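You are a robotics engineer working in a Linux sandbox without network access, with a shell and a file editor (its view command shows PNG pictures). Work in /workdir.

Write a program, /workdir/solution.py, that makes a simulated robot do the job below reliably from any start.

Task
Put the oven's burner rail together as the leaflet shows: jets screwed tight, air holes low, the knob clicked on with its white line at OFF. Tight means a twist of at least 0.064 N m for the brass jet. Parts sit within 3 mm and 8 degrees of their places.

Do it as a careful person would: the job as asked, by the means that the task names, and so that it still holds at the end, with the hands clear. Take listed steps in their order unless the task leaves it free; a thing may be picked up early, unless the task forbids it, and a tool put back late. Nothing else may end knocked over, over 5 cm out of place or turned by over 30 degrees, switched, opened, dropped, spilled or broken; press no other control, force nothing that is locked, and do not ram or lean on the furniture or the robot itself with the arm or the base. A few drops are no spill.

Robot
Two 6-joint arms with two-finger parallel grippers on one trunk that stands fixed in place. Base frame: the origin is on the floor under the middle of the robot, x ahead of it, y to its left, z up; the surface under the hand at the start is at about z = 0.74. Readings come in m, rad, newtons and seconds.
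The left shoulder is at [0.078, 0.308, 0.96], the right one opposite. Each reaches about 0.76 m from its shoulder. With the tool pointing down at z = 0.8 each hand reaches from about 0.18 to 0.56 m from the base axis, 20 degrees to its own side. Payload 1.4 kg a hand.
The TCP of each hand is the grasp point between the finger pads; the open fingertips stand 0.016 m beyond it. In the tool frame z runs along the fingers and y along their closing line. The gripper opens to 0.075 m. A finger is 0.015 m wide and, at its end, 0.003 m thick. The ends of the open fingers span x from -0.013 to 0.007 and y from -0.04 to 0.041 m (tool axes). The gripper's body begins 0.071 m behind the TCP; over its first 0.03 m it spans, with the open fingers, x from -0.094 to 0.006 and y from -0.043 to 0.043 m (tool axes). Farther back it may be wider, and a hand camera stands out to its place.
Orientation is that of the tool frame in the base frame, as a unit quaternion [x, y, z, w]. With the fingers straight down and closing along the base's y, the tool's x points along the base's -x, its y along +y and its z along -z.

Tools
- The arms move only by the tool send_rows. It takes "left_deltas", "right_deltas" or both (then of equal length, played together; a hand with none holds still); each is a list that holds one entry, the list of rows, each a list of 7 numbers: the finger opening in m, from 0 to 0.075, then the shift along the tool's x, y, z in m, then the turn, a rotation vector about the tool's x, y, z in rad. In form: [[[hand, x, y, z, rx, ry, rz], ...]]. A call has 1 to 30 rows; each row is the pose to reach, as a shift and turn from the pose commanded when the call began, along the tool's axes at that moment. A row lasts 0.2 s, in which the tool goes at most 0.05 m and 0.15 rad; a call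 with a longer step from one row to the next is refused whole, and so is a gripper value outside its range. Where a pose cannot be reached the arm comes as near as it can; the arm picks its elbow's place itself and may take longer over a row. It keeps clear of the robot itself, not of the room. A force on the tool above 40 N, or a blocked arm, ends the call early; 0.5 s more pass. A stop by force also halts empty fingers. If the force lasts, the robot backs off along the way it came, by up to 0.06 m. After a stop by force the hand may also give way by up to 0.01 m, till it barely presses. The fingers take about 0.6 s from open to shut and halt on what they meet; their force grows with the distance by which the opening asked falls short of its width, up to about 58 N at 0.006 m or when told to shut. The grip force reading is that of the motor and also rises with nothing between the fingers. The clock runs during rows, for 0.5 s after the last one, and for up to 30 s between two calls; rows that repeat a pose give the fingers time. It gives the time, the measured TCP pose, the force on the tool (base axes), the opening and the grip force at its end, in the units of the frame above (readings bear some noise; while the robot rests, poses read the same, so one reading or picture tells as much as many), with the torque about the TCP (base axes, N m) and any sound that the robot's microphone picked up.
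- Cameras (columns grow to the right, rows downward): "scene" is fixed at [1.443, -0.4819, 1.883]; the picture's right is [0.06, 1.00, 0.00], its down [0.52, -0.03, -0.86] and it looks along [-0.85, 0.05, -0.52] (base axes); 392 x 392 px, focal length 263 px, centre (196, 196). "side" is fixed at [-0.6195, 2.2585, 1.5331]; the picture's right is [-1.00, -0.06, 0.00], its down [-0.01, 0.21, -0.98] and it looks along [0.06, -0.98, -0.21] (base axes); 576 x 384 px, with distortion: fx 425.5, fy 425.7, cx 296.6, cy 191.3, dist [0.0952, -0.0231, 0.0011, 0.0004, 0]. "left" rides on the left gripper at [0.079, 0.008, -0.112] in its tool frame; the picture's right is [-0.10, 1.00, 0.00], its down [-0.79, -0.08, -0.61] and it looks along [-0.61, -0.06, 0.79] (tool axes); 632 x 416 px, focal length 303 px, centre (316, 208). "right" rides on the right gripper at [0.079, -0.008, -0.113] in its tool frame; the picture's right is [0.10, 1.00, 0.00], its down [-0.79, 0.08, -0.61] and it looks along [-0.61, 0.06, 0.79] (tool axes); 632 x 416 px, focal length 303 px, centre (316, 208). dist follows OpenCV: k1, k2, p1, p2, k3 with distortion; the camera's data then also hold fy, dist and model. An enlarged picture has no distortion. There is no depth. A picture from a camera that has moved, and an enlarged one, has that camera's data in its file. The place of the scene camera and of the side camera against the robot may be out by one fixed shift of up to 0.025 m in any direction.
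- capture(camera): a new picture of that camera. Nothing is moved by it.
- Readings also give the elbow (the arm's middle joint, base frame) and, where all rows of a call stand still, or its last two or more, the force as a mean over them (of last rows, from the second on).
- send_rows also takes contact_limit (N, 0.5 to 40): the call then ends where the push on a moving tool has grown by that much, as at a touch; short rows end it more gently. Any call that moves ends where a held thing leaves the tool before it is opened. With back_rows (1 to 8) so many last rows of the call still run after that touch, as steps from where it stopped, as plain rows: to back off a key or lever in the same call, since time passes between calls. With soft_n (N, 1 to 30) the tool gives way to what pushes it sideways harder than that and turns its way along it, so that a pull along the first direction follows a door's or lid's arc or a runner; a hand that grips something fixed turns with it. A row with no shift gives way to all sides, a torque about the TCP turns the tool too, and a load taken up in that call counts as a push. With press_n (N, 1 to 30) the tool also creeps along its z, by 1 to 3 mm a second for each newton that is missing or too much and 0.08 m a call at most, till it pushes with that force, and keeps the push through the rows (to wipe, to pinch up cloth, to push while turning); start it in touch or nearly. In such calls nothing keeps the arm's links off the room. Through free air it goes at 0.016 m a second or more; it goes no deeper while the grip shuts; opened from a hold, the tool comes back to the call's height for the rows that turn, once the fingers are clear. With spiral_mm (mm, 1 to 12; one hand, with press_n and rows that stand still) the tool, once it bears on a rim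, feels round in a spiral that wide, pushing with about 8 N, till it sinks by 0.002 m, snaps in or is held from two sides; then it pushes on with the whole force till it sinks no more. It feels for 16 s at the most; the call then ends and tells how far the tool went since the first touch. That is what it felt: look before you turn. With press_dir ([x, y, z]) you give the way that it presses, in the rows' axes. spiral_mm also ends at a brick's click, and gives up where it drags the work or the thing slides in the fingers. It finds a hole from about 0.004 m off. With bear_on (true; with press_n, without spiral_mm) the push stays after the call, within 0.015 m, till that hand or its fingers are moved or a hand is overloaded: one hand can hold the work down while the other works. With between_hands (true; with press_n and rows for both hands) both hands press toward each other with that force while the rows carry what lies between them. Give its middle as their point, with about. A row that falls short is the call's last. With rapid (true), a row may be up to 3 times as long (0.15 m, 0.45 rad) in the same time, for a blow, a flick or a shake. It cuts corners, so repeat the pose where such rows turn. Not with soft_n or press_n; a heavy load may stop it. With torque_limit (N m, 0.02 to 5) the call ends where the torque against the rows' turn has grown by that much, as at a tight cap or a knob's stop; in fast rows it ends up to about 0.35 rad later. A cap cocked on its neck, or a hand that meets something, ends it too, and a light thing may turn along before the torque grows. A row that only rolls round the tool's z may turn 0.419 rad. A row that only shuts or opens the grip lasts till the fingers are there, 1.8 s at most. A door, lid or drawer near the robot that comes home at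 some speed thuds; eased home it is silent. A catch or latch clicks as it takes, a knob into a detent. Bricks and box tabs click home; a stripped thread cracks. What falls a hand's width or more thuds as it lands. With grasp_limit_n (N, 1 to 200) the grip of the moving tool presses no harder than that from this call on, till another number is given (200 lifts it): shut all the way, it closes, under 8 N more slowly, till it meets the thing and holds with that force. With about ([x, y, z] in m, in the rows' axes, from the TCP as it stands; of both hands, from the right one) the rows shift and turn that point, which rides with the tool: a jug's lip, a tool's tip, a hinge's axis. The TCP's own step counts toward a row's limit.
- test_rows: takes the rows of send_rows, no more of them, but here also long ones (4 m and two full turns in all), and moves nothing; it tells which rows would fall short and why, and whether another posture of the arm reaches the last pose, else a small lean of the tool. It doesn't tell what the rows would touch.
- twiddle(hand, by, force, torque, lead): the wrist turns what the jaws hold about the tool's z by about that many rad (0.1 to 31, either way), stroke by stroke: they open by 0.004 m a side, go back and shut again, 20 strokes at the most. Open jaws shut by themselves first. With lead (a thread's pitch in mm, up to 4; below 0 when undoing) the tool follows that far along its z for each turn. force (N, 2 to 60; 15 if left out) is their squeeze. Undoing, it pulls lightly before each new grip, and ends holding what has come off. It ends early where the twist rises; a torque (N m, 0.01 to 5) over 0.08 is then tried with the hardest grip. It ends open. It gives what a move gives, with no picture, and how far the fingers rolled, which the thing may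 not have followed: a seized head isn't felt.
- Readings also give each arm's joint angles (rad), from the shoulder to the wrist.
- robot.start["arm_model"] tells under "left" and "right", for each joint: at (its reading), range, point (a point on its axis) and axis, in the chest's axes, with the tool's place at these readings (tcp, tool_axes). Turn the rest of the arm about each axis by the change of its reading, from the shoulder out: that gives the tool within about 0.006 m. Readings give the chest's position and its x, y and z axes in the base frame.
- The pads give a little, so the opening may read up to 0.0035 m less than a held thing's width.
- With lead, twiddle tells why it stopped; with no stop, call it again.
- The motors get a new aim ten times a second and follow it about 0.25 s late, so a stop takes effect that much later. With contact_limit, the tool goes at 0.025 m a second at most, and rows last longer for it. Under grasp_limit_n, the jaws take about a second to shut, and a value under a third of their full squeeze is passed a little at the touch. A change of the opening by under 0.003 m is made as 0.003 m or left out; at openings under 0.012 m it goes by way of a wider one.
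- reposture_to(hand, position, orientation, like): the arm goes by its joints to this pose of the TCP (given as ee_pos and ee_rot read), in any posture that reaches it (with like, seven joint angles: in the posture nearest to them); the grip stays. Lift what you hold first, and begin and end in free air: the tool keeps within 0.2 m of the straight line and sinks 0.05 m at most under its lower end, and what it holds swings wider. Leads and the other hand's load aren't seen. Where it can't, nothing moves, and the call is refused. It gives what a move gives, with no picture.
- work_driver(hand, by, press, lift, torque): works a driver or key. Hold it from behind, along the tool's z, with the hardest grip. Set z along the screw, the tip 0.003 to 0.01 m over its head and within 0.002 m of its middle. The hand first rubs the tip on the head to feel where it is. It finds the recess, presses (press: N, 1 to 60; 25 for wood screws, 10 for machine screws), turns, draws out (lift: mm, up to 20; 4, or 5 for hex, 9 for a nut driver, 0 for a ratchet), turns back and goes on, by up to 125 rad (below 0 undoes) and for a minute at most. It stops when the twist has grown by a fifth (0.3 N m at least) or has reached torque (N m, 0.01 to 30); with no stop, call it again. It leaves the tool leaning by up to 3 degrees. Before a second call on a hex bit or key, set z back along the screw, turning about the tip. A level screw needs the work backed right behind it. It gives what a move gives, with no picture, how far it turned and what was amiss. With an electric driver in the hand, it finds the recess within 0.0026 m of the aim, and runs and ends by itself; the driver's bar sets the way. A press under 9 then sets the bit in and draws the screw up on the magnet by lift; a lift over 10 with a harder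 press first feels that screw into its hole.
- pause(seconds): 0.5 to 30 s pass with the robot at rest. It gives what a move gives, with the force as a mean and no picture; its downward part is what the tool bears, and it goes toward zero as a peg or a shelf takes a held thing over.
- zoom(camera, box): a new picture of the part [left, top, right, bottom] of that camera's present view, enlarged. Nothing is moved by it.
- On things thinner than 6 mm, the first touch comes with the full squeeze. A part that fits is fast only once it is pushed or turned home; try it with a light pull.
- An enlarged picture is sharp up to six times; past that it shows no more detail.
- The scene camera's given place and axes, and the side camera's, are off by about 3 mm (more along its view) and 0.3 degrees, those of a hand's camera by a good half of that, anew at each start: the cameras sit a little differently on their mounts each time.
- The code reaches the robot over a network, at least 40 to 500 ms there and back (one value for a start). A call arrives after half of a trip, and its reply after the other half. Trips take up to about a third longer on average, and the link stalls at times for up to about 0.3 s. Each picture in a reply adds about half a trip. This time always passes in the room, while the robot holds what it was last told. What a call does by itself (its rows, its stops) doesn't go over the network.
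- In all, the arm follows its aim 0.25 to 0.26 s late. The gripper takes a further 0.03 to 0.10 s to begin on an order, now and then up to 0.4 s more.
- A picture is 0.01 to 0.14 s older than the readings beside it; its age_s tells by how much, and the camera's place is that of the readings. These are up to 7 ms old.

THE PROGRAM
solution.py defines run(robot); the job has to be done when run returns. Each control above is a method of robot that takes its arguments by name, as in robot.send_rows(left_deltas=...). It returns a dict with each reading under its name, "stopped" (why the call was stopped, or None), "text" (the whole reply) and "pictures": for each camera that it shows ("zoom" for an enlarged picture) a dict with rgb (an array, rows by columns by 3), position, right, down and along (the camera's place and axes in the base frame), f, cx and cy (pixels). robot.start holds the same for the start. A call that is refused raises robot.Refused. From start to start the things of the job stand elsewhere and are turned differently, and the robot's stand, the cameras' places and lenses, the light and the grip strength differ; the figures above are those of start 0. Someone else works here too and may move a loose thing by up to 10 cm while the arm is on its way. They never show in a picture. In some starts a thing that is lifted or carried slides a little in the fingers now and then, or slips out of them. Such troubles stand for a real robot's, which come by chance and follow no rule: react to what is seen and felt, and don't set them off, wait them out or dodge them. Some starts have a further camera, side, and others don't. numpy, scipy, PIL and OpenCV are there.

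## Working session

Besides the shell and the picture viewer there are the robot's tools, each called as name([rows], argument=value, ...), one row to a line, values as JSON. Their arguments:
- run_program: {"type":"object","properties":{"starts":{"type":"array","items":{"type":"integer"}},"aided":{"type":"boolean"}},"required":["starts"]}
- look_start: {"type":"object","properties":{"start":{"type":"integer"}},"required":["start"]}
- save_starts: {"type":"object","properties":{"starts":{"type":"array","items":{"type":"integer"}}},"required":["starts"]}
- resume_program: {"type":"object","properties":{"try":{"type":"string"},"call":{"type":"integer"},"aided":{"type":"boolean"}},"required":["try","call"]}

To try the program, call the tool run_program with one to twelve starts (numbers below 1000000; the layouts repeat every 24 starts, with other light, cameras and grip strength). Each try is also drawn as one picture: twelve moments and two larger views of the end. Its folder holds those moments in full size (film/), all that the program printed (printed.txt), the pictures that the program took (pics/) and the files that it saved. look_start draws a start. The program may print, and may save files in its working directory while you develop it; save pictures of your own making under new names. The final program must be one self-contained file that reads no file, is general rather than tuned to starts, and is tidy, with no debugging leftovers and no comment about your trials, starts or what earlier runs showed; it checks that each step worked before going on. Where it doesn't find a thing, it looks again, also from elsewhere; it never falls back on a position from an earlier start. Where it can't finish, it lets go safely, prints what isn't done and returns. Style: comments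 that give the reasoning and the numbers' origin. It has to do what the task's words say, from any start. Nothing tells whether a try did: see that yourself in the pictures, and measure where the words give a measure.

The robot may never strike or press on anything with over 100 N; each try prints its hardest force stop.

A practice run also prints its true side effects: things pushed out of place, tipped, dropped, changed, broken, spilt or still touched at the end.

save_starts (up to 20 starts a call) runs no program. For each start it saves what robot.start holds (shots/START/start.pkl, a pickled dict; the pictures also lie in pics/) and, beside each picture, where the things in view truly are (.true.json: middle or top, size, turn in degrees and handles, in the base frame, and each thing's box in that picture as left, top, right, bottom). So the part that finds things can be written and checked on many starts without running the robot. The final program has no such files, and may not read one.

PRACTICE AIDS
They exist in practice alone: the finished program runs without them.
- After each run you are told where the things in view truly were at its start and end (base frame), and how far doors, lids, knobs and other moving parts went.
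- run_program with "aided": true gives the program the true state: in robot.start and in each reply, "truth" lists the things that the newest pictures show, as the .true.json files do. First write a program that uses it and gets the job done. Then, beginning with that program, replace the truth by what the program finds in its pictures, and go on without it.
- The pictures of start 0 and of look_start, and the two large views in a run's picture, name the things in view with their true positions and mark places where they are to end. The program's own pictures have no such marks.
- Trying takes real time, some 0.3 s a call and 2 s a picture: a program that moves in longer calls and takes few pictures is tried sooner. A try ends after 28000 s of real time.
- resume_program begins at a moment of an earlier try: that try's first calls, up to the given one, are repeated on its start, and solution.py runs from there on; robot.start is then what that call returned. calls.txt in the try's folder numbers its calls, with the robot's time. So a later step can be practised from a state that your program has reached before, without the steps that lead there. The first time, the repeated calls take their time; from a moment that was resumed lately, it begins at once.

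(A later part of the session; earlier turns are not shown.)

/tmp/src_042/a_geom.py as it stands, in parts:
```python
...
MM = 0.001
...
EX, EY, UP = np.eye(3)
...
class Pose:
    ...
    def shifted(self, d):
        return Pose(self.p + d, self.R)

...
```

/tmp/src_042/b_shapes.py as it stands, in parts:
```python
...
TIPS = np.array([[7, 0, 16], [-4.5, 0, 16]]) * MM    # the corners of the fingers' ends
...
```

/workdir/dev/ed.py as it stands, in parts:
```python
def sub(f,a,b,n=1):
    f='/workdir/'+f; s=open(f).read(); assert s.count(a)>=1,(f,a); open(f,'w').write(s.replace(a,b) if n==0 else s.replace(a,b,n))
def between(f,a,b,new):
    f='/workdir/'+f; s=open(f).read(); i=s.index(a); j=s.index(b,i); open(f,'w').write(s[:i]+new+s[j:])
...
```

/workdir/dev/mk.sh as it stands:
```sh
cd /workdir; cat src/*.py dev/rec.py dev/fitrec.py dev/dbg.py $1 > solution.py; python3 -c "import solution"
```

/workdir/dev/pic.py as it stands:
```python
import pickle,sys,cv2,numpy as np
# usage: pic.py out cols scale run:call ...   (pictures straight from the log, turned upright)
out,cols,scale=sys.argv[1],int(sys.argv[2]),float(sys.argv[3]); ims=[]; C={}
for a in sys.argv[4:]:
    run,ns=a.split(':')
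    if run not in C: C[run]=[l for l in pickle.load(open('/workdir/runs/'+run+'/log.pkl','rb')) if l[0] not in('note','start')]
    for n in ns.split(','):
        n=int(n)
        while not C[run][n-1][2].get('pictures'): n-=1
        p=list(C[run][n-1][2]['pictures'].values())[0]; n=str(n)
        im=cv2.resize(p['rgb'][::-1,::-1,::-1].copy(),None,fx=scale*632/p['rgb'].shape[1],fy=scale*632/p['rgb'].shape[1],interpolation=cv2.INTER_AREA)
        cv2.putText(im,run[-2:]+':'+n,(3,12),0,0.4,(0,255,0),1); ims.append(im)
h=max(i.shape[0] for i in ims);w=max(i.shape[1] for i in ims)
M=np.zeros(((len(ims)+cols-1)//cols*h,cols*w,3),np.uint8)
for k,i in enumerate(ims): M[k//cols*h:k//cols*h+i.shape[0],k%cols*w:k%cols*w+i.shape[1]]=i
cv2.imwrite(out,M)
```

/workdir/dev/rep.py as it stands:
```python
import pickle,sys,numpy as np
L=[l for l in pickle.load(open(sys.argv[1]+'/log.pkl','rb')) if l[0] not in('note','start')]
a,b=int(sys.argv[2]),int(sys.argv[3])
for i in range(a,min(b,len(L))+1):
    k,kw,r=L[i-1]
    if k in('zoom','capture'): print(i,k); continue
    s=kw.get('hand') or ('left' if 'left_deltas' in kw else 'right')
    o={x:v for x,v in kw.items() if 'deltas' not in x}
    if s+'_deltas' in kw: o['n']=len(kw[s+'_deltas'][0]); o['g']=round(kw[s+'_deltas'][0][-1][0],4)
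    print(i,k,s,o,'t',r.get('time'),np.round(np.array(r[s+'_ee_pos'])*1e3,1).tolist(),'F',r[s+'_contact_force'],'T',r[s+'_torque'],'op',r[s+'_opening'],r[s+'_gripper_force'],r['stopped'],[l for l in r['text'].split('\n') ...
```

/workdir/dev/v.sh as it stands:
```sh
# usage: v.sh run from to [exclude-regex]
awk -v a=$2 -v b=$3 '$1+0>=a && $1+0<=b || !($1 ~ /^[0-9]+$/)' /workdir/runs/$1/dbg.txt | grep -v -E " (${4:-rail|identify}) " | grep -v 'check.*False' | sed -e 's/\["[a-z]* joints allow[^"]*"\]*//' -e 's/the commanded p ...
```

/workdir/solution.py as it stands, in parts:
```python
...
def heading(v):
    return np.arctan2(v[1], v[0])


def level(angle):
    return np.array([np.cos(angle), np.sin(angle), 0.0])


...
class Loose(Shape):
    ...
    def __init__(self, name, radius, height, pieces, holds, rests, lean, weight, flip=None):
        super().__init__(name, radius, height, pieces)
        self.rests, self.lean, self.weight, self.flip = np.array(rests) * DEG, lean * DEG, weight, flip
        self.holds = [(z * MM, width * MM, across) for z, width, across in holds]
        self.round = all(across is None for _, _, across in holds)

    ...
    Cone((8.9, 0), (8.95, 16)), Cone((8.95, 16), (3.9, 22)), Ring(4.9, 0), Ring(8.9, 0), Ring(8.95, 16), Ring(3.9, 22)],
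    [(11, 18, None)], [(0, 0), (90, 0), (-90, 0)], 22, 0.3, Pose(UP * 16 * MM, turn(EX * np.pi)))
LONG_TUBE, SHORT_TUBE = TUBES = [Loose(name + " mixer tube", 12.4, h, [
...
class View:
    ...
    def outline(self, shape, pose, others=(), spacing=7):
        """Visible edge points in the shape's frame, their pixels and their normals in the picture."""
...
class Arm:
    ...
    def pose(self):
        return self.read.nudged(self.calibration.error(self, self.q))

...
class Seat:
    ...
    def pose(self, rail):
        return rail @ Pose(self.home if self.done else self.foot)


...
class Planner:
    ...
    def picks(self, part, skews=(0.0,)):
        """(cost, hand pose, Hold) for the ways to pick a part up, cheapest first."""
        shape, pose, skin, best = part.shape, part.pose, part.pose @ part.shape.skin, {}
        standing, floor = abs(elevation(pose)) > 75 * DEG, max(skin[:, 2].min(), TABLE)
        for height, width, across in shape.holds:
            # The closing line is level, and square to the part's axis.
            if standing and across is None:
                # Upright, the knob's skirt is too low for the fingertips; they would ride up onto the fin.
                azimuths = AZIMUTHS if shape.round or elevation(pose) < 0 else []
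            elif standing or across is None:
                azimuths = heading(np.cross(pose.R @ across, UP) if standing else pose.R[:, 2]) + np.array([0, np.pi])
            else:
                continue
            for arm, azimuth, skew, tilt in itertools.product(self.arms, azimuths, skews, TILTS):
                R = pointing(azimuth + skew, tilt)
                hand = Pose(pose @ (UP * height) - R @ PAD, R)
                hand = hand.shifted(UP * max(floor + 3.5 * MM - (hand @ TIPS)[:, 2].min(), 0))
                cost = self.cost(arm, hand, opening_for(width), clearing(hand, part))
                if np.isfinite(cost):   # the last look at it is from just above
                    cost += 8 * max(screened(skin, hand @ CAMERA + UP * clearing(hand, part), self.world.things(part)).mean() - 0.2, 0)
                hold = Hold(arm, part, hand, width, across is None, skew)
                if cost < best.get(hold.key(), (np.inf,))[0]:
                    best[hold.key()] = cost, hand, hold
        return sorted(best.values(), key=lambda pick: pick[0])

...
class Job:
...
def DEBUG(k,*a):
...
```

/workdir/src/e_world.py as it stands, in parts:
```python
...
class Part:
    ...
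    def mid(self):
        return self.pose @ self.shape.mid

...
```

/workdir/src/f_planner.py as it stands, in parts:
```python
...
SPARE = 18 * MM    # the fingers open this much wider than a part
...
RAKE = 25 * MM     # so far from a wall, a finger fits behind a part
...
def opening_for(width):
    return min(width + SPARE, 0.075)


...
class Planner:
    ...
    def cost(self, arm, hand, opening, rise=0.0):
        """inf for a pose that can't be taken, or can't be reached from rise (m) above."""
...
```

```bash
cd /workdir; cat src/h_job.py; cat dev/rec.py dev/fitrec.py dev/dbg.py
```

```text
# ---------------------------------------------------------------------------- the job

# Hand poses as (x, y, z, azimuth, tilt). From the surveys the two cameras cover all the table in reach.
PARK = {"left": (0.23, 0.50, 0.97, 0, 0), "right": (0.27, -0.42, 0.97, 0, 0)}
SURVEY = {"left": [(0.41, 0.26, 0.96, 0, 0.22), (0.47, 0.36, 0.96, 0, 0.35), (0.34, 0.33, 0.96, 0, 0.1), (0.26, 0.3, 0.96, 0, 0), PARK["left"]],
          "right": [(0.41, -0.05, 0.96, 0.15, 0.22), (0.45, -0.14, 0.96, 0.15, 0.35), (0.34, -0.08, 0.96, 0.15, 0.1), (0.26, -0.08, 0.96, 0.15, 0)]}
CARRY_GRIP = 40     # N
SCREW_GRIP = 38     # N; the pads then slip on a jet at 0.2 to 0.6 N m, which its thread bears
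TWIST = 0.15        # N m beyond the wrist's friction: over twice the 0.064 that counts as tight
KNOB_TWIST = 0.3    # N m; the knob turns on its shaft at about 0.15
THREAD = 3.8 * MM   # how far a jet sinks in its three turns
SOCKET = 12 * MM    # how far a tube reaches into a burner head
MISSES = 3          # after so many vain visits to its seat, a part is set down and taken anew
SEARCHES = 4        # after so many vain searches in a row, a part is taken to be off the table
PATIENCE = 30       # steps for one seat; it takes 2 to 7 when all goes well


class Job:
    def __init__(self, robot):
        self.robot, self.world = robot, World(Calibration())
        self.arms = [Arm(robot, side, self.world.calibration) for side in ("left", "right")]
        self.planner, self.scout = Planner(self.world, self.arms), Scout(self.world)
        self.hold, self.parked, self.views, self.bound_for, self.searches = None, set(), [], None, 0
        places = zip(("first", "middle", "last"), STUDS, (LONG_TUBE, SHORT_TUBE, LONG_TUBE), (LARGE_HEAD, SMALL_HEAD, LARGE_HEAD))
        jets, tubes, heads = [], [], []
        for place, stud, tube, head in places:
            jets.append(Seat(place + " jet", JET, stud + UP * THREAD, 9 * MM - THREAD, home=stud))
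            tubes.append(Seat(place + " mixer tube", tube, stud, JET.height, base=jets[-1]))
            heads.append(Seat(place + " burner head", head, stud + UP * (tube.height - SOCKET), SOCKET, base=tubes[-1]))
        self.seats = [*jets, *tubes, *heads, Seat("knob", KNOB, SHAFT + UP * 7 * MM, 5.3 * MM, home=SHAFT + UP * 0.6 * MM)]

    # ------------------------------------------------------------------------ getting about

    def travel(self, arm, goal):
        """Take a hand to a pose, once the other one is out of the way."""
        for other in self.arms:
            if other is not arm:
                self.park(other)
        self.parked.discard(arm)
        self.bound_for = arm, arm.reach(goal)
        arm.follow(self.planner.route(arm, goal, self.hold))

    def park(self, arm):
        if arm not in self.parked:
            *place, azimuth, tilt = PARK[arm.side]
            arm.follow(self.planner.route(arm, Pose(place, pointing(azimuth, tilt))))
            self.parked.add(arm)

    def rise(self, arm, height):
        arm.follow(arm.straight(raised(arm, arm.pose, arm.pose.p[2] + height), 0.015))

    def survey(self, thorough=False):
        for arm in self.arms:
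            for *place, azimuth, tilt in SURVEY[arm.side]:
                arm.grip = 0.075
                self.travel(arm, Pose(place, pointing(azimuth, tilt)))
                view = self.scout.scan(arm, thorough)
                if arm.side in self.world.calibration.sighted:
                    self.views.append(view)
                if thorough and not self.scout.missing():
                    return

    def look_around(self, point, distance):
        """Take a hand to one place after another from which a point shows."""
        for arm, hand in self.planner.lookouts(point, distance):
            arm.grip = 0.075
            self.travel(arm, hand)
            yield arm

    def find_all(self):
        """Look for what is missing: round where it was last seen, then over the whole table."""
        for shape in self.scout.missing():
            if shape in self.scout.trail and shape in self.scout.missing():
                for arm in self.look_around(np.r_[self.scout.trail[shape][:2], TABLE], 0.17):
                    self.scout.scan(arm, True)
                    if shape not in self.scout.missing():
                        break
        if self.scout.missing():
            self.survey(True)
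        self.searches = self.searches + 1 if self.scout.missing() else 0
        if self.searches:
            self.scout.doubts.clear()
            raise Mishap("not found: " + ", ".join(shape.name for shape in self.scout.missing()))

    # ------------------------------------------------------------------------ handling a part

    def fetch(self, seat):
        """Pick up a part for a seat or, if none can be got at, the part that stands nearest to one."""
        self.find_all()
        loose = self.world.loose()
        wanted = [part for part in loose if part.shape is seat.shape]
        plan = self.planner.plan(wanted, seat) or self.planner.plan(wanted, seat, (-SKEW, SKEW))
        for part in wanted if plan is None else []:
            if way := self.planner.raking(part):
                return self.rake(part, *way)
        apart = {part: min(np.linalg.norm(part.mid - other.mid) for other in wanted) for part in loose if part not in wanted}
        for part in sorted(apart, key=apart.get):
            if plan is None and apart[part] < 0.12:
                plan = self.planner.plan([part], self.seat_for(part.shape))
        if plan is None:
            for part in wanted:   # perhaps it isn't lying as it seemed to
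                self.scout.forget(part)
            raise Mishap(f"no hand can get at the {seat.shape.name}")
        DEBUG('plan', plan[1], plan[0])
        part = plan[1].part
        if part.votes or part.circled or part.shape is KNOB and elevation(part.pose) < 75 * DEG:
            return self.pick(*plan)
        # Which way round it is decides how to take it. If no side tells, a look in the fingers or at another spot will.
        part.circled = True
        for arm in itertools.islice(self.look_around(part.mid, 0.1), 4):
            if not self.scout.check(arm, part):
                return self.scout.forget(part)
            if part.votes:
                return

    def seat_for(self, shape):
        return next(seat for seat in self.seats if seat.shape is shape and not seat.part)

    def approach(self, arm, part, hand):
        """Come down to a pose that was planned about a part, corrected by two looks from above.
        Gives that pose; or None if what they show spoils the plan."""
        planned, above = part.pose, clearing(hand, part)
        self.travel(arm, raised(arm, hand, hand.p[2] + above + 0.035))
        self.scout.scan(arm)
        for close in (False, True):
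            if close:
                arm.settle(hand.shifted(UP * above))
                if not self.scout.check(arm, part):
                    self.scout.forget(part)
            # The hand follows the part's shift and its turn about the upright.
            shift, turned = part.mid - planned @ part.shape.mid, part.pose.minus(planned)[3:]
            hand, planned = hand.swung(UP * turned[2], part.mid - shift).shifted(shift), part.pose
            changed = part not in self.world.parts or np.linalg.norm(shift) > 0.02 or np.linalg.norm(turned) > 30 * DEG
            if changed or not self.planner.allows(arm, hand, arm.grip):
                DEBUG('replan', shift, turned)
                if close or not changed:   # so that the same plan doesn't come up for ever
                    self.planner.troubled.append(self.bound_for)
                return None
        arm.settle(hand, 2.5 * MM, 2.2 * MM)
        return hand

    def rake(self, part, hold, hand, pull):
        """Draw a part away from a wall: one finger goes off the wall's edge, down behind the part, and on."""
        arm, hold.arm.grip = hold.arm, opening_for(hold.width)
        DEBUG('rake', arm.side, hp(hand), mm(pull))
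        if hand := self.approach(arm, part, hand):
            arm.press([(hand.shifted(pull * (on, on, down)), 0) for on, down in ((0.15, 0.1), (0.25, 0.6), (0.45, 1), (0.7, 1), (1, 1))])
            DEBUG('at', arm, hand.shifted(pull))
            part.pose = part.pose.shifted(0.7 * pull * (1, 1, 0))
            self.rise(arm, clearing(arm.pose, part) + 0.01)
            if not self.scout.check(arm, part):
                self.scout.forget(part)

    def pick(self, hand, hold):
        arm, part = hold.arm, hold.part
        arm.grip = opening_for(hold.width)
        if not self.approach(arm, part, hand):
            return
        hold.close_at(arm.pose)
        self.world.parts.remove(part)
        self.hold = hold
        arm.set_grip(0, CARRY_GRIP)
        DEBUG('grip', arm)
        if abs(arm.opening - hold.width) > 5 * MM:
            self.scout.forget(self.let_go(part.pose))
            raise Mishap(f"the fingers didn't close on the {part.shape.name} as planned")
        arm.load = part.shape.weight
        self.scout.trail.pop(part.shape, None)
        self.rise(arm, 0.025)

    def let_go(self, pose):
        """Open the fingers on a part that will rest at this pose, and lift them clear."""
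        arm, part = self.hold.arm, self.hold.part
        part.pose, part.circled, width, self.hold = pose, False, self.hold.width, None
        self.world.parts.append(part)
        arm.load = 0.0
        arm.set_grip(opening_for(width))
        self.rise(arm, clearing(arm.pose, part) + 0.01)
        return part

    def set_down(self):
        """Put the held part on the table so that it can be taken up in a better way."""
        hold, arm, seat = self.hold, self.hold.arm, self.seat_for(self.hold.shape)
        _, hand, then = self.planner.setting(hold, seat, arm.pose.p)
        if hand is None:
            raise Mishap(f"no place to set the {hold.shape.name} down")
        DEBUG('set', hand, then)
        self.travel(arm, hand.shifted(UP * 0.03))
        arm.settle(hand.shifted(UP * 0.02))
        planned = hand @ hold.pose
        with contextlib.suppress(Mishap):   # if it doesn't show well, the gentle push finds the table all the same
            self.scout.measure_hold(arm.look(arm.pose @ hold.pose @ hold.shape.mid, hold.shape.size + hold.slack() / 2 + 0.012), hold)
        # If it has pivoted in the fingers, the hand makes up for that as far as it can.
        better = planned @ hold.pose.inv()
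        hand = better if self.planner.allows(arm, better, opening_for(hold.width)) else hand
        lowest = min((hand @ hold.pose @ hold.shape.skin)[:, 2].min(), (hand @ TIPS)[:, 2].min())
        arm.press([(hand.shifted(UP * (TABLE + gap * MM - lowest)), push) for gap, push in ((12, 0), (4, 0), (-1, 0.5))])
        DEBUG('at', arm, hand)
        self.planner.rested.append(Part(hold.shape, hold.part.pose))
        part = self.let_go(then.pose)
        # If it seemed the right way round and yet didn't go on, it is made out afresh.
        suspect, seat.misses = part.votes > 0 and seat.misses >= MISSES, 0
        if suspect or not self.scout.check(arm, part):
            self.scout.forget(part)

    def mount(self, seat, hand):
        """Lower the held part onto its seat by sight, and let go once it is seen to be on."""
        hold, arm = self.hold, self.hold.arm
        seat.misses += 1
        spin = Pose(R=self.world.rail.R.T @ hand.R @ hold.pose.R)
        self.travel(arm, raised(arm, hand, hand.p[2] + seat.guide + 0.025 + hold.slack()))
        if hold.slack():
            self.scout.measure_hold(arm.look(arm.pose @ hold.pose.p, hold.shape.height), hold)
            hand = self.world.rail @ Pose(seat.foot) @ spin @ hold.pose.inv()
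            if not self.planner.allows(arm, hand, opening_for(hold.width)):
                raise Mishap(f"the {seat.name} has slipped in the fingers")
        for gap in (0.022, 0.007):
            arm.settle(hand.shifted(UP * (seat.guide + gap)))
            target, _ = self.scout.measure_seat(arm, seat, hold)
            hand = target @ spin @ hold.pose.inv()
            if np.linalg.norm((hand.p - arm.pose.p)[:2]) > 0.025 or not self.planner.allows(arm, hand, opening_for(hold.width)):
                raise Mishap(f"the way to the {seat.name}'s seat has changed")
        if hold.part.votes <= 0:
            seat.misses = MISSES
            raise Mishap(f"the {seat.name} may be the wrong way round")
        centred = False
        for force in (3, 4.5, 6, 8):   # an outstretched arm needs more to give way sideways
            if not centred:
                arm.settle(hand.shifted(UP * (seat.guide + 0.005)), 1.2 * MM)
            # Down into the chamfer, then a light push, and only then the rest of the way.
            arm.press([(hand.shifted(UP * (seat.guide * share + gap * MM)), force * push)
                       for share, gap, push in ((1, 1, 0), (1, -2, 0), (1, -2, 0.5), (1, -2, 1), (0.5, -1, 1), (0, 0, 1))[3 * centred:]])
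            DEBUG('at', arm, hand)
            target, _ = self.scout.measure_seat(arm, seat, hold)
            hand = target @ spin @ hold.pose.inv()
            off = (arm.pose @ hold.pose).p - target.p
            DEBUG('seated', seat, off)
            if off[2] < min(0.55 * seat.guide, 6 * MM) and np.hypot(*off[:2]) < 3 * MM:
                break
            if not self.planner.allows(arm, hand, opening_for(hold.width)):
                raise Mishap(f"the {seat.name} has slipped in the fingers")
            centred = not centred and np.hypot(*off[:2]) < 1.5 * MM and off[2] < seat.guide
            if not centred:
                self.rise(arm, max(seat.guide - off[2], 0) + 0.006)
        else:
            raise Mishap(f"the {seat.name} didn't go on")
        if seat.shape is KNOB:
            # It may be on without a click having been heard, so whatever happens it is let go, not pulled at.
            with contextlib.suppress(Mishap):
                self.click_on(hand)
        seat.done = seat.shape is not JET
        seat.part, hold.part.seat = hold.part, seat
        self.let_go(seat.pose(self.world.rail))
        self.confirm(seat, arm)

    def click_on(self, hand):
        """The knob's spring clip takes at 18 to 28 N; the push grows until it does."""
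        arm, arm.snapped = self.hold.arm, False
        for force in (18, 24, 30, 34):
            if not arm.snapped:
                arm.press([(hand, force * share) for share in (0.4, 0.8, 1)])
                DEBUG('at', arm, hand)

    def standing(self, seat, arm):
        """The pose of a part put on its seat, and the nudge from there to where the seat's part
        is seen; None unless it sits squarely there."""
        try:
            target, view = self.scout.measure_seat(arm, seat)
        except Mishap:
            return None
        spread = spread_of(np.array([2, 2, 4]), np.array([3, 3, 6]))
        found = locate(view, seat.shape, spun(seat.shape, target), spread, 0.012, self.world.things(seat.part)[1:])
        DEBUG('standing', seat, found, target)
        off = found.pose.minus(target)
        seat.part.count(mark_vote(view, seat.shape, found.pose))
        highest = (seat.home - seat.foot)[2] * seat.done + (2.5 if seat.shape is JET or seat.shape is KNOB else 3.5) * MM
        square = np.hypot(*off[:2]) < 3 * MM and off[2] < highest and np.hypot(*off[3:5]) < 8 * DEG
        return (target, off) if found.match > 0.8 * GOOD and square and seat.part.votes > 0 else None

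    def confirm(self, seat, arm=None):
        """Make sure that a seat's part sits right. It counts as loose again only if three views agree."""
        arms = itertools.chain([arm] if arm else [], self.look_around(seat.part.mid, 0.1))
        for arm in itertools.islice(arms, 3):
            if seen := self.standing(seat, arm):
                return seen
        part, seat.part, seat.done = seat.part, None, False
        part.seat = None
        if not arm or not self.scout.check(arm, part):
            self.scout.forget(part)
        raise Mishap(f"the {seat.name} doesn't sit right")

    def aligned(self, seat, arm, hands):
        """Hand poses about a jet, corrected by sight. The arm's error differs along the stroke,
        so the jet is measured from both ends and the middle."""
        marks, sights = [len(hands) - 1, len(hands) // 2, 0], []
        for k in marks:
            self.travel(arm, hands[k].shifted(UP * 0.025))
            seen = self.standing(seat, arm)
            if not seen:
                self.confirm(seat)
                raise Mishap(f"the {seat.name} doesn't show from where it is to be turned")
            sights.append((arm.q, arm.pose.inv() @ seen[0].p))
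        errors = [arm.pose_at(q) @ point - self.world.rail @ seat.foot for q, point in sights]
        DEBUG('errors', errors)
        shifts = np.vander(np.arange(len(hands)), 3) @ np.polyfit(marks, errors, 2)
        return [hand.shifted(shift) for hand, shift in zip(hands, shifts)]

    def screw(self, seat):
        """Turn a jet stroke by stroke until it stops one stroke and, gripped anew, the next at its start."""
        arm, hands = self.planner.strokes(seat)
        DEBUG('strokes', arm, hands)
        arm.grip = opening = opening_for(2 * JET.radius)
        hands = self.aligned(seat, arm, hands)
        forth, start = [arm.reach(hand) for hand in hands], hands[0]
        trim, stopped, tight = np.zeros(3), False, False
        # The thread takes three turns; five allow for strokes that slip.
        for _ in range(int(5 * 2 * np.pi / STROKE_STEP / (len(hands) - 1)) + 2):
            off = arm.pose.p - start.p
            if np.hypot(*off[:2]) > 4.5 * MM or abs(off[2]) > 3.5 * MM:
                arm.settle(start, 3 * MM, 3 * MM)
            arm.set_grip(0, SCREW_GRIP)
            DEBUG('stroke0', arm, start)
            if abs(arm.opening - 2 * JET.radius) > 4 * MM:
                arm.set_grip(opening)
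                break
            # Unless it bears down, the wandering arm may lift the jet off before the thread has caught.
            before, stopped = stopped, arm.follow(forth[1:], push=2.5, torque_limit=TWIST)
            reached = np.argmin(np.linalg.norm(forth - arm.q, axis=1))
            DEBUG('stroke1', arm, hands[reached], stopped, int(reached))
            arm.set_grip(opening)
            if tight := before and stopped and reached <= 3:
                break
            # The way back is a little higher. It ends about as far off each time, so that is allowed for.
            arm.follow([arm.reach(hands[k].shifted(trim * (1 - k / (reached + 1)) + UP * min(1.5 * k, 5) * MM))
                        for k in range(reached, -1, -1)])
            trim = np.clip(trim + 0.6 * (start.p - arm.pose.p), -8 * MM, 8 * MM)
        self.rise(arm, 0.03)
        _, off = self.confirm(seat, arm)
        if not tight or off[2] > -0.4 * THREAD:
            raise Mishap(f"the {seat.name} isn't down and tight")
        seat.done = True

    def turn_to_off(self, seat, twist):
        """Turn the clicked-on knob by its fin, which is seen to stand askew by twist."""
        seat.part.pose = seat.pose(self.world.rail) @ Pose(R=turn(UP * twist))
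        picks = [pick for pick in self.planner.picks(seat.part) if pick[2].width < KNOB.radius]
        if not picks:
            raise Mishap("no hand can get at the knob's fin")
        _, hand, hold = picks[0]
        arm, hold.arm.grip = hold.arm, opening_for(hold.width)
        self.travel(arm, hand.shifted(UP * 0.025))
        seen = self.standing(seat, arm)
        if not seen:
            raise Mishap("the knob doesn't show from where it is to be turned")
        knob = seen[0].nudged(seen[1] * (1, 1, 1, 0, 0, 1))
        hand = knob @ hold.pose.inv()
        arm.settle(hand, 2 * MM, 2.5 * MM)
        arm.set_grip(0, CARRY_GRIP)
        arm.follow([arm.reach(hand.swung(-UP * seen[1][5] * k / 8, knob.p)) for k in range(1, 9)], torque_limit=KNOB_TWIST)
        arm.set_grip(opening_for(hold.width))
        self.rise(arm, 0.03)

    # ------------------------------------------------------------------------ the whole

    def step(self, seat):
        if self.hold:
            cost, hand = self.planner.mounting(self.hold, seat) if self.hold.shape is seat.shape else (np.inf, None)
            return self.mount(seat, hand) if np.isfinite(cost) and seat.misses < MISSES and not seat.part else self.set_down()
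        return self.screw(seat) if seat.part else self.fetch(seat)

    def recover(self):
        """After a mishap: shun its pose, note a part that has left the fingers, and get the hands clear."""
        if self.bound_for:
            self.planner.troubled.append(self.bound_for)
        if self.hold and self.hold.arm.opening < self.hold.width - 5 * MM:
            self.hold.part.pose = self.hold.arm.pose @ self.hold.pose
            self.scout.forget(self.hold.part)
            self.hold.arm.load, self.hold = 0.0, None
        for arm in self.arms:
            if arm not in self.parked:
                with contextlib.suppress(Mishap):
                    if not self.hold and arm.grip == 0:
                        arm.set_grip(min(arm.opening + SPARE, 0.075))
                    self.rise(arm, float(np.clip(TABLE + 0.2 - arm.pose.p[2], 0, 0.035)))

    def take_stock(self):
        self.survey()
        self.find_all()
        self.world.carve(self.views)

    def inspect(self):
        """Whether the finished rail is right as it is. A head at its height vouches for the tube under it."""
        for seat in self.seats[-4:]:
            try:
                _, off = self.confirm(seat)
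            except Mishap:
                if seat.base and not seat.part:
                    self.confirm(seat.base)
                raise
        if abs(off[5]) < 4 * DEG:   # half of what is allowed
            return True
        self.turn_to_off(seat, off[5])
        return False

    def run(self):
        """Take the next open step until none is left. Gives the last mishap if one step fails too often."""
        tries, inspected = collections.Counter(), False
        while not inspected:
            seat = next((seat for seat in self.seats if not seat.done), None)
            tries[seat] += 1
            try:
                if self.world.table is None:
                    self.take_stock()
                elif seat:
                    self.step(seat)
                else:
                    inspected = self.inspect()
                if tries[seat] > PATIENCE and not inspected:
                    raise Mishap("no way was found")
            except Mishap as mishap:
                DEBUG('mishap', mishap)
                self.recover()
                if tries[seat] > PATIENCE or self.searches >= SEARCHES:
                    return mishap
        return None

    def withdraw(self):
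        """Put down what is still held, and take both hands out of the way."""
        with contextlib.suppress(Mishap):
            if self.hold:
                self.set_down()
        with contextlib.suppress(Mishap):
            if self.hold:   # with no better place for it, it is lowered onto whatever lies below
                arm, pose = self.hold.arm, self.hold.arm.pose @ self.hold.pose
                drop = (pose @ self.hold.shape.skin)[:, 2].min() - self.world.floor(pose.p)
                arm.follow(arm.straight(arm.pose.shifted(-UP * drop)), contact_limit=10)
        with contextlib.suppress(Mishap):
            if self.hold:
                self.let_go(self.hold.arm.pose @ self.hold.pose)
        for arm in self.arms:
            with contextlib.suppress(Mishap):
                self.park(arm)


def run(robot):
    job = Job(robot)
    trouble = job.run()
    job.withdraw()
    if trouble:
        undone = ", ".join(seat.name for seat in job.seats if not seat.done) or "the last look over the rail"
        print(f"Stopped: {trouble}. Not done: {undone}.")
    else:
        print("The burner rail is put together.")

import pickle as _pk, os as _os
LOG=[]; _stream=[]
def _log(e):
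    """keeps the pictures on disk only"""
    if not _stream: _stream.append(open('log.stream','wb'))
    _pk.dump(e,_stream[0]); _stream[0].flush()
    LOG.append((e[0],e[1],{k:v for k,v in e[2].items() if k!='pictures'}))
class Rec:
    """logs all calls; with /workdir/replay.txt ('run N') the first N calls are answered from that run's log"""
    def __init__(s,robot):
        s._r=robot; s.start=robot.start; s.Refused=robot.Refused; s.old=[]
        if 'arm_model' not in robot.start or _os.path.exists('/workdir/replay.txt'):
            run,n=open('/workdir/replay.txt').read().split()
            L=_pk.load(open('/workdir/runs/'+run+'/log.pkl','rb')); s.start=L[0][2]
            s.old=[l for l in L if l[0] not in('note','start')][:int(n)]
        _log(('start',{},s.start))
    def __getattr__(s,n):
        f=getattr(s._r,n)
        def g(**kw):
            if s.old:
                k,kw0,r=s.old.pop(0); assert k==n,('replay differs',ncalls(),k,n); kw=kw0
                if not s.old: print('--- live from call',ncalls()+1)
            else: r=f(**kw)
            _log((n,kw,r)); return r
        return g
def ncalls(): return len(LOG)-1
def dump():
    _stream[0].close(); f=open('log.stream','rb'); L=[_pk.load(f) for _ in LOG]
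    _pk.dump(L,open('log.pkl','wb')); _os.remove('log.stream')
np.set_printoptions(linewidth=200,suppress=True,precision=1)
def show(e): return '%s mm %s deg'%(e[:3]*1e3,np.degrees(e[3:]))

FITS=[]; _depth=[0]; _look=Arm.look; _locate=locate; _fit=fit
def _P(p): return (p.p,p.R)
def _lk(s,*a):
    v=_look(s,*a); v.call=ncalls(); return v
Arm.look=_lk
def _wrap(f,kind):
    def g(views,shape,guesses,spread,radius,others=(),*more):
        import sys as _s
        _depth[0]+=1
        try: r=f(views,shape,guesses,spread,radius,others,*more)
        finally: _depth[0]-=1
        if not _depth[0] and r.pose is not None:
            fr=_s._getframe(1)
            while fr.f_code.co_name.startswith('<'): fr=fr.f_back
            FITS.append(dict(kind=kind,by=fr.f_code.co_name,views=[(v.call,_P(v.eye),_P(v.hand),v.opening) for v in (views if type(views) is list else [views])],shape=shape.name,
                guesses=[_P(x) for x in (guesses if kind=='locate' else [guesses])],spread=spread,radius=radius,others=[(s.name,_P(p)) for s,p in others],pose=_P(r.pose),match=r.match,count=r.count))
        return r
    return g
locate=_wrap(_locate,'locate'); fit=_wrap(_fit,'fit')

import time as _time, traceback as _tb
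class Halt(Exception): pass
def STOP(): raise Halt()
OUT=[]; _t0=_time.time()
def sn(shape): return ''.join(w[:2] for w in shape.name.split())
def mm(v): return np.round(np.asarray(v)*1e3,1).tolist()
def e6(e): return '%s %s'%(mm(e[:3]),np.round(np.degrees(e[3:]),1).tolist())
def hp(h): return '%s az%.0f t%.0f'%(mm(h.p),np.degrees(heading(-np.cross(h.R[:,1],-UP))),tilt_of(h)/DEG)
def tru(shape,mid):
    T=[t for l in LOG[-3:] if l[2] for t in l[2].get('truth',[]) if t['name']==shape.name]
    if not T: return ''
    t=min(T,key=lambda t:np.linalg.norm(t['centre']-mid)); return 'true%s y%.0f t%.0f'%(mm(t['centre']),t['yaw'],t.get('tilt',-1))
def extra(r): return [l for l in r['text'].split('\n') if l and not l.startswith(('left_','right_','chest','time','stops so far')) and 'joints allow' not in l]
def DEBUG(k,*a):
    if k=='rail': s='%.2f n%d'%(a[0].match,a[0].count)
    elif k=='vote': s='%s %d'%(sn(a[0].shape),a[1])
    elif k in('check','identify'):
        m=a[1].pose@a[0].shape.mid; s='%s %.2f n%d %s el%.0f %s %s'%(sn(a[0].shape),a[1].match,a[1].count,mm(m),elevation(a[1].pose)/DEG,a[2:] or '',tru(a[0].shape,m))
    elif k=='hold': s='%.2f change %s at %s'%(a[2].match,e6(a[1].minus(a[0].pose)),mm(a[1].p))
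    elif k=='base': s='%.2f %s'%(a[0].match,e6(a[0].pose.minus(a[1])))
    elif k=='plan': s='%s %s %s w%.0f'%(a[0].arm.side,sn(a[0].shape),hp(a[1]),a[0].width*1e3)
    elif k in('at','stroke0','stroke1'): s='%s F%s T%s op%.1f %s %s'%(e6(a[0].pose.minus(a[1])),a[0].force.tolist(),a[0].reply[a[0].side+'_torque'],a[0].opening*1e3,a[2:] or '',extra(a[0].reply) or '')
    elif k=='settle':
        A=a[0]; J=A.kin.forward(a[2])[1]; g=-J[2]/STIFFNESS; e=A.kin.inverse(A.read)-a[2]+A.trim
        s='%s w%.2f op%.0f'%(mm(A.pose.p-a[1].p),A.load+g@e/(g@g),A.opening*1e3)
    elif k=='grip': s='%.1f %s'%(a[0].opening*1e3,a[0].reply[a[0].side+'_gripper_force'])
    elif k=='set': s='%s el%.0f'%(hp(a[0]),elevation(a[1].pose)/DEG)
    elif k=='seated': s='%s %s'%(a[0].name,mm(a[1]))
    elif k=='standing': s='%s %.2f %s %s'%(a[0].name,a[1].match,e6(a[1].pose.minus(a[2])),tru(a[0].shape,a[1].pose.p))
    elif k=='strokes': s='%s %s .. %s'%(a[0].side,hp(a[1][0]),hp(a[1][-1]))
    elif k=='errors': s=str(mm(a[0]))
    else: s=' '.join(map(str,a))
    t=next((l[2]['time'] for l in LOG[::-1] if l[2] and 'time' in l[2]),0)
    OUT.append('%d %.0fs %s %s'%(ncalls(),t,k,s.replace(', ',',')))
    if _stream: open('dbg.txt','a').write(OUT[-1]+'\n')
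    if k=='mishap':
        DEBUG.n+=1
        if DEBUG.n>MAXMISHAPS: STOP()
DEBUG.n=0; MAXMISHAPS=30
_run=run
def run(robot):
    robot=Rec(robot)
    try: main(robot)
    except Halt: print('halt at',ncalls())
    except Exception: OUT.append(_tb.format_exc()); print('CRASH',_tb.format_exc()[-300:])
    finally:
        import resource; print('mem',resource.getrusage(resource.RUSAGE_SELF).ru_maxrss//1000,end=' '); dump(); _pk.dump(FITS,open('fits.pkl','wb')); open('dbg.txt','w').write('\n'.join(OUT)+'\n'); print('mishaps',DEBUG.n,'wall %.0f cpu %.0f'%(_time.time()-_t0,_time.process_time()))
def main(robot): _run(robot)
class Live(BaseException): pass
def upto(robot):
    """replays the job as far as the log goes and hands it over"""
    job=Job(robot); real=robot._r
    class Trap:
        def __getattr__(s,n):
            def g(**kw): raise Live()
            return g
    robot._r=Trap()
    try: job.run()
    except Live: pass
    robot._r=real; OUT.clear(); return job
```

```bash
cd /workdir; W=190 sh dev/v.sh 043_start179 88 135; echo; W=190 sh dev/v.sh 043_start183 131 200
```

```text
90 190s DROPPED middle mixer tube [427.4,201.9,766.2]
94 196s check lomitu 0.72 n161 [532.7,178.5,780.2] el90 (True,) true[535.0,191.0,777.0] y-39 t0
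94 196s vote lomitu 1
97 196s vote shmitu 0
97 196s rake left [420.0,190.7,797.1] az-91 t-0 [-25.0,0.6,-20.0]
101 212s check brje 0.21 n129 [294.6,121.5,751.1] el-0 (True,) true[241.0,64.0,749.0] y-105 t90
102 212s vote brje 1
104 221s settle [1.1,-0.4,0.0] w-0.11 op43
105 221s check shmitu 0.95 n157 [427.7,198.6,763.1] el0 (True,) true[428.0,210.0,762.0] y-178 t90
105 221s vote shmitu 0
107 227s settle [1.4,-0.5,1.2] w-0.40 op43
108 233s at [20.1,-1.7,16.5] [-0.0,-5.5,-0.5] F[-3.8,2.5,5.2] T[-0.08,-0.18,-0.08] op42.8  
111 236s check shmitu 0.81 n130 [428.5,197.3,764.2] el2 (True,) true[428.0,210.0,762.0] y-178 t90
111 236s vote shmitu 0
111 236s rake left [419.5,207.0,796.6] az-90 t-0 [-25.0,-0.1,-18.0]
116 249s settle [-1.1,-0.6,-1.0] w0.18 op43
117 249s check shmitu 0.95 n132 [428.2,198.2,763.6] el0 (True,) true[428.0,210.0,762.0] y-178 t90
117 249s vote shmitu 0
119 255s settle [1.2,0.2,1.4] w-0.67 op43
120 261s at [21.7,-0.3,16.2] [0.2,-5.8,-0.4] F[-2.9,2.0,5.0] T[0.04,-0.17,-0.02] op42.8  
123 264s check shmitu 0.98 n128 [428.8,197.3,764.0] el0 (True,) true[428.0,210.0,762.0] y-178 t90
123 264s vote shmitu 0
123 264s rake left [419.8,210.9,797.8] az-90 t20 [-25.0,-0.0,-20.0]
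128 276s settle [-0.6,0.0,-0.5] w-0.15 op43
129 276s check shmitu 0.88 n132 [428.3,197.7,764.2] el0 (True,) true[428.0,210.0,762.0] y-178 t90
129 276s vote shmitu 0
131 283s settle [1.0,0.7,0.4] w-0.74 op43
132 288s at [21.7,-0.5,17.1] [-0.2,-5.7,-0.3] F[-4.0,1.4,6.2] T[-0.02,-0.22,0.01] op42.8  
135 291s check shmitu 0.51 n119 [431.0,196.1,763.7] el2 (True,) true[428.0,210.0,762.0] y-178 t90
135 291s vote shmitu 0
135 291s rake left [422.0,209.7,798.0] az-90 t20 [-25.0,-0.0,-20.0]

131 286s DROPPED middle mixer tube [546.0,85.0,766.1]
137 291s vote shmitu 1
137 291s rake left [537.0,94.0,799.0] az-85 t20 [-24.9,-2.2,-22.0]
142 312s settle [0.1,0.6,-0.7] w-0.55 op42
143 312s check shmitu 0.91 n144 [548.3,81.3,763.6] el-0 (True,) true[557.0,85.0,762.0] y6 t90
143 312s vote shmitu 2
145 318s settle [4.1,-1.1,6.1] w-1.45 op42
147 323s settle [-3.6,0.5,-3.8] w0.33 op42
149 328s settle [0.4,0.5,-3.2] w0.70 op42
151 334s settle [-1.2,-0.1,-3.3] w0.28 op42
153 339s settle [-2.4,2.2,-3.0] w0.37 op42
154 345s at [10.5,0.1,8.3] [-0.3,-2.4,-0.1] F[-3.4,2.0,0.2] T[-0.01,-0.14,-0.03] op42.7  
157 347s check shmitu 0.87 n166 [542.0,78.0,764.6] el-0 (True,) true[551.0,83.0,762.0] y12 t90
157 347s vote shmitu 2
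157 347s rake left [530.6,89.7,782.4] az-79 t20 [-24.6,-4.7,-4.0]
162 359s settle [1.5,-1.0,3.8] w-0.82 op42
163 359s check shmitu 0.88 n170 [541.7,78.5,764.0] el0 (True,) true[551.0,83.0,762.0] y12 t90
163 359s vote shmitu 2
165 365s settle [-1.4,0.9,-1.4] w-0.13 op42
166 370s at [-1.2,0.3,1.1] [0.1,0.1,-0.1] F[-4.8,1.6,-1.4] T[-0.01,-0.05,-0.02] op42.3  
169 373s check shmitu 0.70 n162 [516.3,70.5,764.0] el0 (True,) true[526.0,75.0,762.0] y29 t90
169 373s vote shmitu 2
169 373s plan left shmitu [508.4,86.6,772.6] az-64 t45 w25
174 397s settle [3.0,0.2,0.7] w-0.19 op42
175 397s check shmitu 0.92 n169 [515.6,73.5,763.4] el0 (True,) true[526.0,75.0,762.0] y29 t90
175 397s vote shmitu 2
177 403s settle [-0.1,0.8,-1.2] w-0.39 op42
178 404s grip 23.4 37.2
180 408s mishap stopped in row 3 (left hand): the held thing left the tool; 
188 415s vote shmitu 1
188 415s plan left shmitu [513.4,92.1,771.2] az-63 t52 w25
193 446s settle [5.2,-1.4,0.8] w-0.43 op43
194 446s check shmitu 0.92 n168 [520.7,78.3,763.7] el0 (True,) true[530.0,80.0,763.0] y27 t90
194 446s vote shmitu 1
196 452s settle [-1.4,0.7,-0.8] w-0.02 op43
197 453s grip 23.4 36.8
198 454s READY middle mixer tube 4
198 454s set [399.2,173.1,785.3] az-90 t-38 el90
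```

```bash
cd /workdir; W=190 sh dev/v.sh 043_start168 225 310 | head -60; echo; W=190 sh dev/v.sh 043_start165 232 310 | head -50
```

```text
227 584s DROPPED first jet [440.4,82.1,749.4]
232 596s vote brje 1
232 596s mishap no hand can get at the brass jet
237 605s vote brje 1
237 605s mishap no hand can get at the brass jet
251 634s vote brje 1
251 634s mishap no hand can get at the brass jet
282 708s check shmitu 0.76 n171 [443.5,212.7,767.6] el90 (True,) true[427.0,225.0,765.0] y-179 t0
282 708s vote shmitu 1
288 708s vote brje 1
288 708s plan right brje [482.2,-23.6,787.1] az84 t52 w18
293 746s check brje 0.29 n110 [474.8,-2.0,782.0] el0 (True,) true[415.0,76.0,749.0] y-5 t90
294 746s replan [0. 0. 0.] [0. 0. 0.]
303 761s vote brje 0
303 761s mishap no hand can get at the brass jet

234 618s DROPPED first jet [499.0,8.7,760.0]
238 623s vote smbuhe 1
253 662s vote brje 1
253 662s mishap no hand can get at the brass jet
269 690s vote brje 1
269 690s plan left brje [504.8,-18.5,800.4] az-82 t52 w18
273 737s check brje 0.34 n107 [529.5,-42.7,798.2] el1 (True,) true[508.0,23.0,759.0] y4 t90
275 737s replan [0. 0. 0.] [0. 0. 0.]
305 813s vote brje 1
305 813s mishap no hand can get at the brass jet
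```

```bash
cd /workdir; python3 dev/pic.py /tmp/a.png 2 0.9 043_start179:105,111,117,123; ls runs/043_start179 runs/043_start179/film; python3 dev/rep.py runs/043_start179 104 110 | cut -c1-220
```

```text
runs/043_start179:
calls.txt
dbg.txt
film
film.png
fits.pkl
log.pkl
pics
printed.txt
solution.py

runs/043_start179/film:
00_0s.png
01_19s.png
02_45s.png
03_71s.png
04_102s.png
05_133s.png
06_166s.png
07_197s.png
08_254s.png
09_302s.png
10_377s.png
11_439s.png
104 pause right {'seconds': 0.6} t 220.8 [279.2, -427.0, 974.1] F [1.7, -1.3, -0.3] T [0.0, -0.04, -0.02] op 0.075 0.0 None []
105 zoom
106 send_rows left {'n': 20, 'g': 0.0427} t 226.1 [422.5, 199.7, 796.3] F [-0.5, 0.0, -0.9] T [0.05, 0.02, 0.01] op 0.0427 0.0 None ["left joints allow a turn about the tool's z of: [0.873, -3.316]"]
107 pause right {'seconds': 0.6} t 227.3 [279.2, -427.0, 974.1] F [0.2, -1.5, 0.3] T [0.0, -0.02, 0.01] op 0.075 0.2 None []
108 send_rows left {'n': 24, 'g': 0.0427} t 232.8 [416.2, 199.3, 791.5] F [-3.8, 2.5, 5.2] T [-0.08, -0.18, -0.08] op 0.0428 0.5 None ["left joints allow a turn about the tool's z of: [0.873, -3.316]"]
109 send_rows left {'n': 5, 'g': 0.0427} t 234.5 [417.6, 199.4, 825.8] F [0.0, -0.4, -1.5] T [-0.01, -0.06, -0.02] op 0.0427 0.0 None ["left joints allow a turn about the tool's z of: [0.873, -3.316]"]
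110 pause right {'seconds': 0.6} t 235.8 [279.1, -426.9, 974.1] F [0.1, -0.8, 0.0] T [-0.02, -0.01, 0.03] op 0.075 0.1 None []
```

View /tmp/a.png

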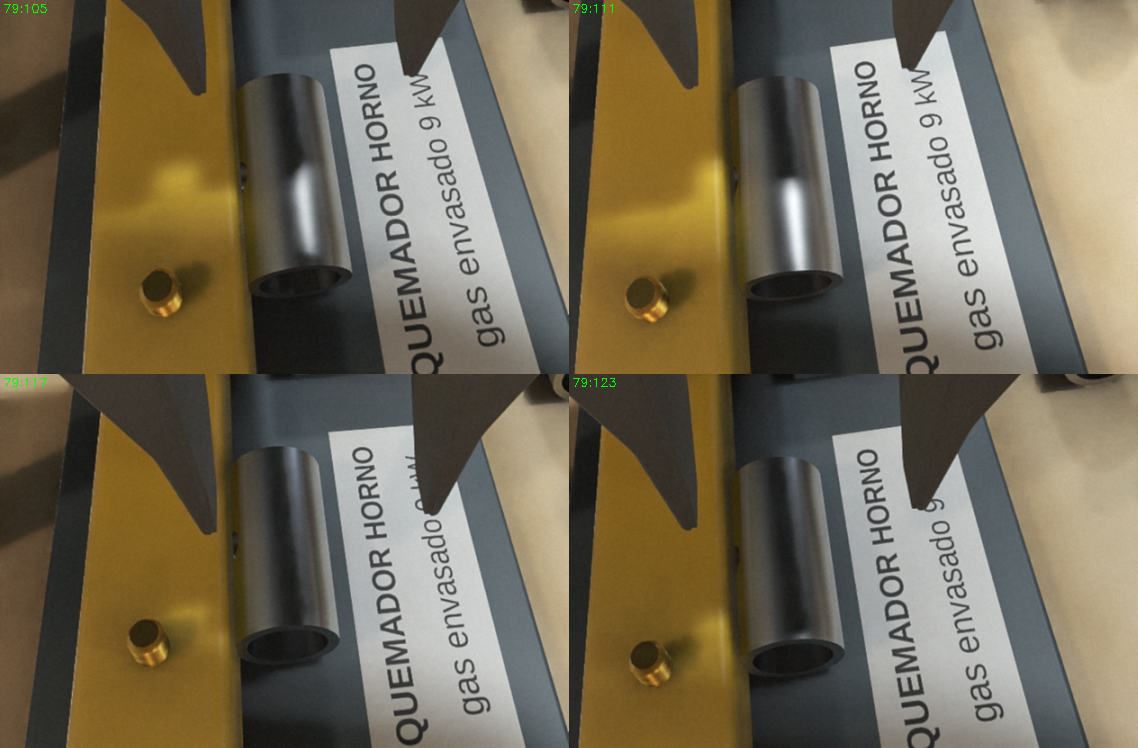

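```bash
cd /workdir; cp -r src /tmp/src_043; cat dev/ed.py; python3 - <<'E'
exec(open('/workdir/dev/ed.py').read())
between(F,"                        end = hand.shifted(away * SPARE / 2 + UP * 3 * MM)","        cost, *way = min(","""                        for lift in np.arange(3, 34, 2) * MM:   # the finger starts over the wall
                            start = hand.shifted(away * (SPARE / 2 - RAKE) + UP * lift)
                            # Any deeper than the part's shoulder, and the finger would pin it down.
                            dip = max((start @ TIPS)[:, 2].min() - part.mid[2] - 0.5 * part.shape.radius, 0)
                            pull = away * RAKE - UP * dip
                            more = sum(self.cost(hold.arm, pose, opening_for(hold.width), 0.03) for pose in (start, start.shifted(pull)))
                            ways.append((cost + more + lift / (4 * MM), hold, start, pull))
""")
E
sed -n '/def raking/,/def mounting/p' src/f_planner.py
```

```text
def sub(f,a,b,n=1):
    f='/workdir/'+f; s=open(f).read(); assert s.count(a)>=1,(f,a); open(f,'w').write(s.replace(a,b) if n==0 else s.replace(a,b,n))
def between(f,a,b,new):
    f='/workdir/'+f; s=open(f).read(); i=s.index(a); j=s.index(b,i); open(f,'w').write(s[:i]+new+s[j:])
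A,B,C,D,E,F,G,H=['src/'+x+'.py' for x in 'a_geom b_shapes c_view d_arm e_world f_planner g_scout h_job'.split()]
    def raking(self, part):
        """(Hold, hand pose, shift from there) by which one of the open fingers rolls a lying part away from
        what it lies against. None unless it is walled in, that is, moving other parts wouldn't free it."""
        with self.world.without(self.world.loose()):
            if not part.shape.round or abs(elevation(part.pose)) > 30 * DEG or self.picks(part):
                return None
        ways = []
        with self.world.without([part]):
            for away in np.outer((1, -1), unit(np.cross(part.pose.R[:, 2], UP))):
                freed = Part(part.shape, part.pose.shifted(away * RAKE))
                if self.world.rooms(freed.pose @ part.shape.skin + UP * 3 * MM, np.zeros(len(part.shape.skin))).min() > 0:
                    for cost, hand, hold in self.picks(freed):
                        for lift in np.arange(3, 34, 2) * MM:   # the finger starts over the wall
                            start = hand.shifted(away * (SPARE / 2 - RAKE) + UP * lift)
                            # Any deeper than the part's shoulder, and the finger would pin it down.
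                            dip = max((start @ TIPS)[:, 2].min() - part.mid[2] - 0.5 * part.shape.radius, 0)
                            pull = away * RAKE - UP * dip
                            more = sum(self.cost(hold.arm, pose, opening_for(hold.width), 0.03) for pose in (start, start.shifted(pull)))
                            ways.append((cost + more + lift / (4 * MM), hold, start, pull))
        cost, *way = min(ways, key=lambda way: way[0], default=[np.inf])
        return way if np.isfinite(cost) else None

    def mounting(self, hold, seat):
```

```bash
cd /workdir; python3 - <<'E'
exec(open('/workdir/dev/ed.py').read())
sub(A,"self.round = all(across is None for _, _, across in holds)","self.round = all(across is None or across is UP for _, _, across in holds)")
sub(B,"[(11, 18, None)], [(0, 0)","[(11, 18, None), (11, 22, UP)], [(0, 0)")
sub(F,"""            # The closing line is level, and square to the part's axis.
""","""            # The closing line is level. It is square to the part's axis, unless a lying one is taken by its ends.
""")
sub(F,"""            elif standing or across is None:
                azimuths = heading(np.cross(pose.R @ across, UP) if standing else pose.R[:, 2]) + np.array([0, np.pi])
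""","""            elif across is None or standing != (across is UP):
                azimuths = heading(pose.R[:, 2] if across is None else np.cross(pose.R @ across, UP)) + np.array([0, np.pi])
""")
E
cat > dev/mkfinal.py <<'E'
"""Builds the final solution.py from src/ (no DEBUG lines, with the header)."""
import glob,re,sys
text=open('/workdir/dev/header.txt').read()+''.join(open(f).read() for f in sorted(glob.glob('/workdir/src/*.py')))
text=''.join(l for l in text.splitlines(True) if not re.match(r'\s*DEBUG\(',l))
assert 'DEBUG' not in text
compile(text,'solution.py','exec')
open(sys.argv[1] if len(sys.argv)>1 else '/workdir/solution.py','w').write(text)
print(len(text.splitlines()),'lines; longest',max(map(len,text.splitlines())))
E
cat > dev/header.txt <<'E'
"""Puts the oven's burner rail together, in the leaflet's order: three jets screwed tight, the
mixer tubes (long, short, long) with their air holes low, the burner heads (large, small, large),
and the knob clicked on with its white line at OFF.

Seeing. Each thing has a model of its outline. Colour or a dark bore points to a place, and the
outline is then fitted to the edges in the hand cameras' pictures.

Moving. The joints are soft and their readings some degrees off. Each sight of the rail therefore
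calibrates the arm, and the last millimetres are closed with part and seat in one picture.

Working. Job.run takes the next open step for the first unfinished seat: fetch a part, set it down
to take it a better way, mount it, or screw it tight. Each step checks its result by sight or by
feel. One that fails raises Mishap, and the job goes on from what it then sees.
"""
E
python3 dev/mkfinal.py /tmp/final.py; python3 -m pyflakes /tmp/final.py 2>&1 | head; sh dev/mk.sh dev/x_rake.py
```

```text
2037 lines; longest 149
python3.13: No module named pyflakes
```

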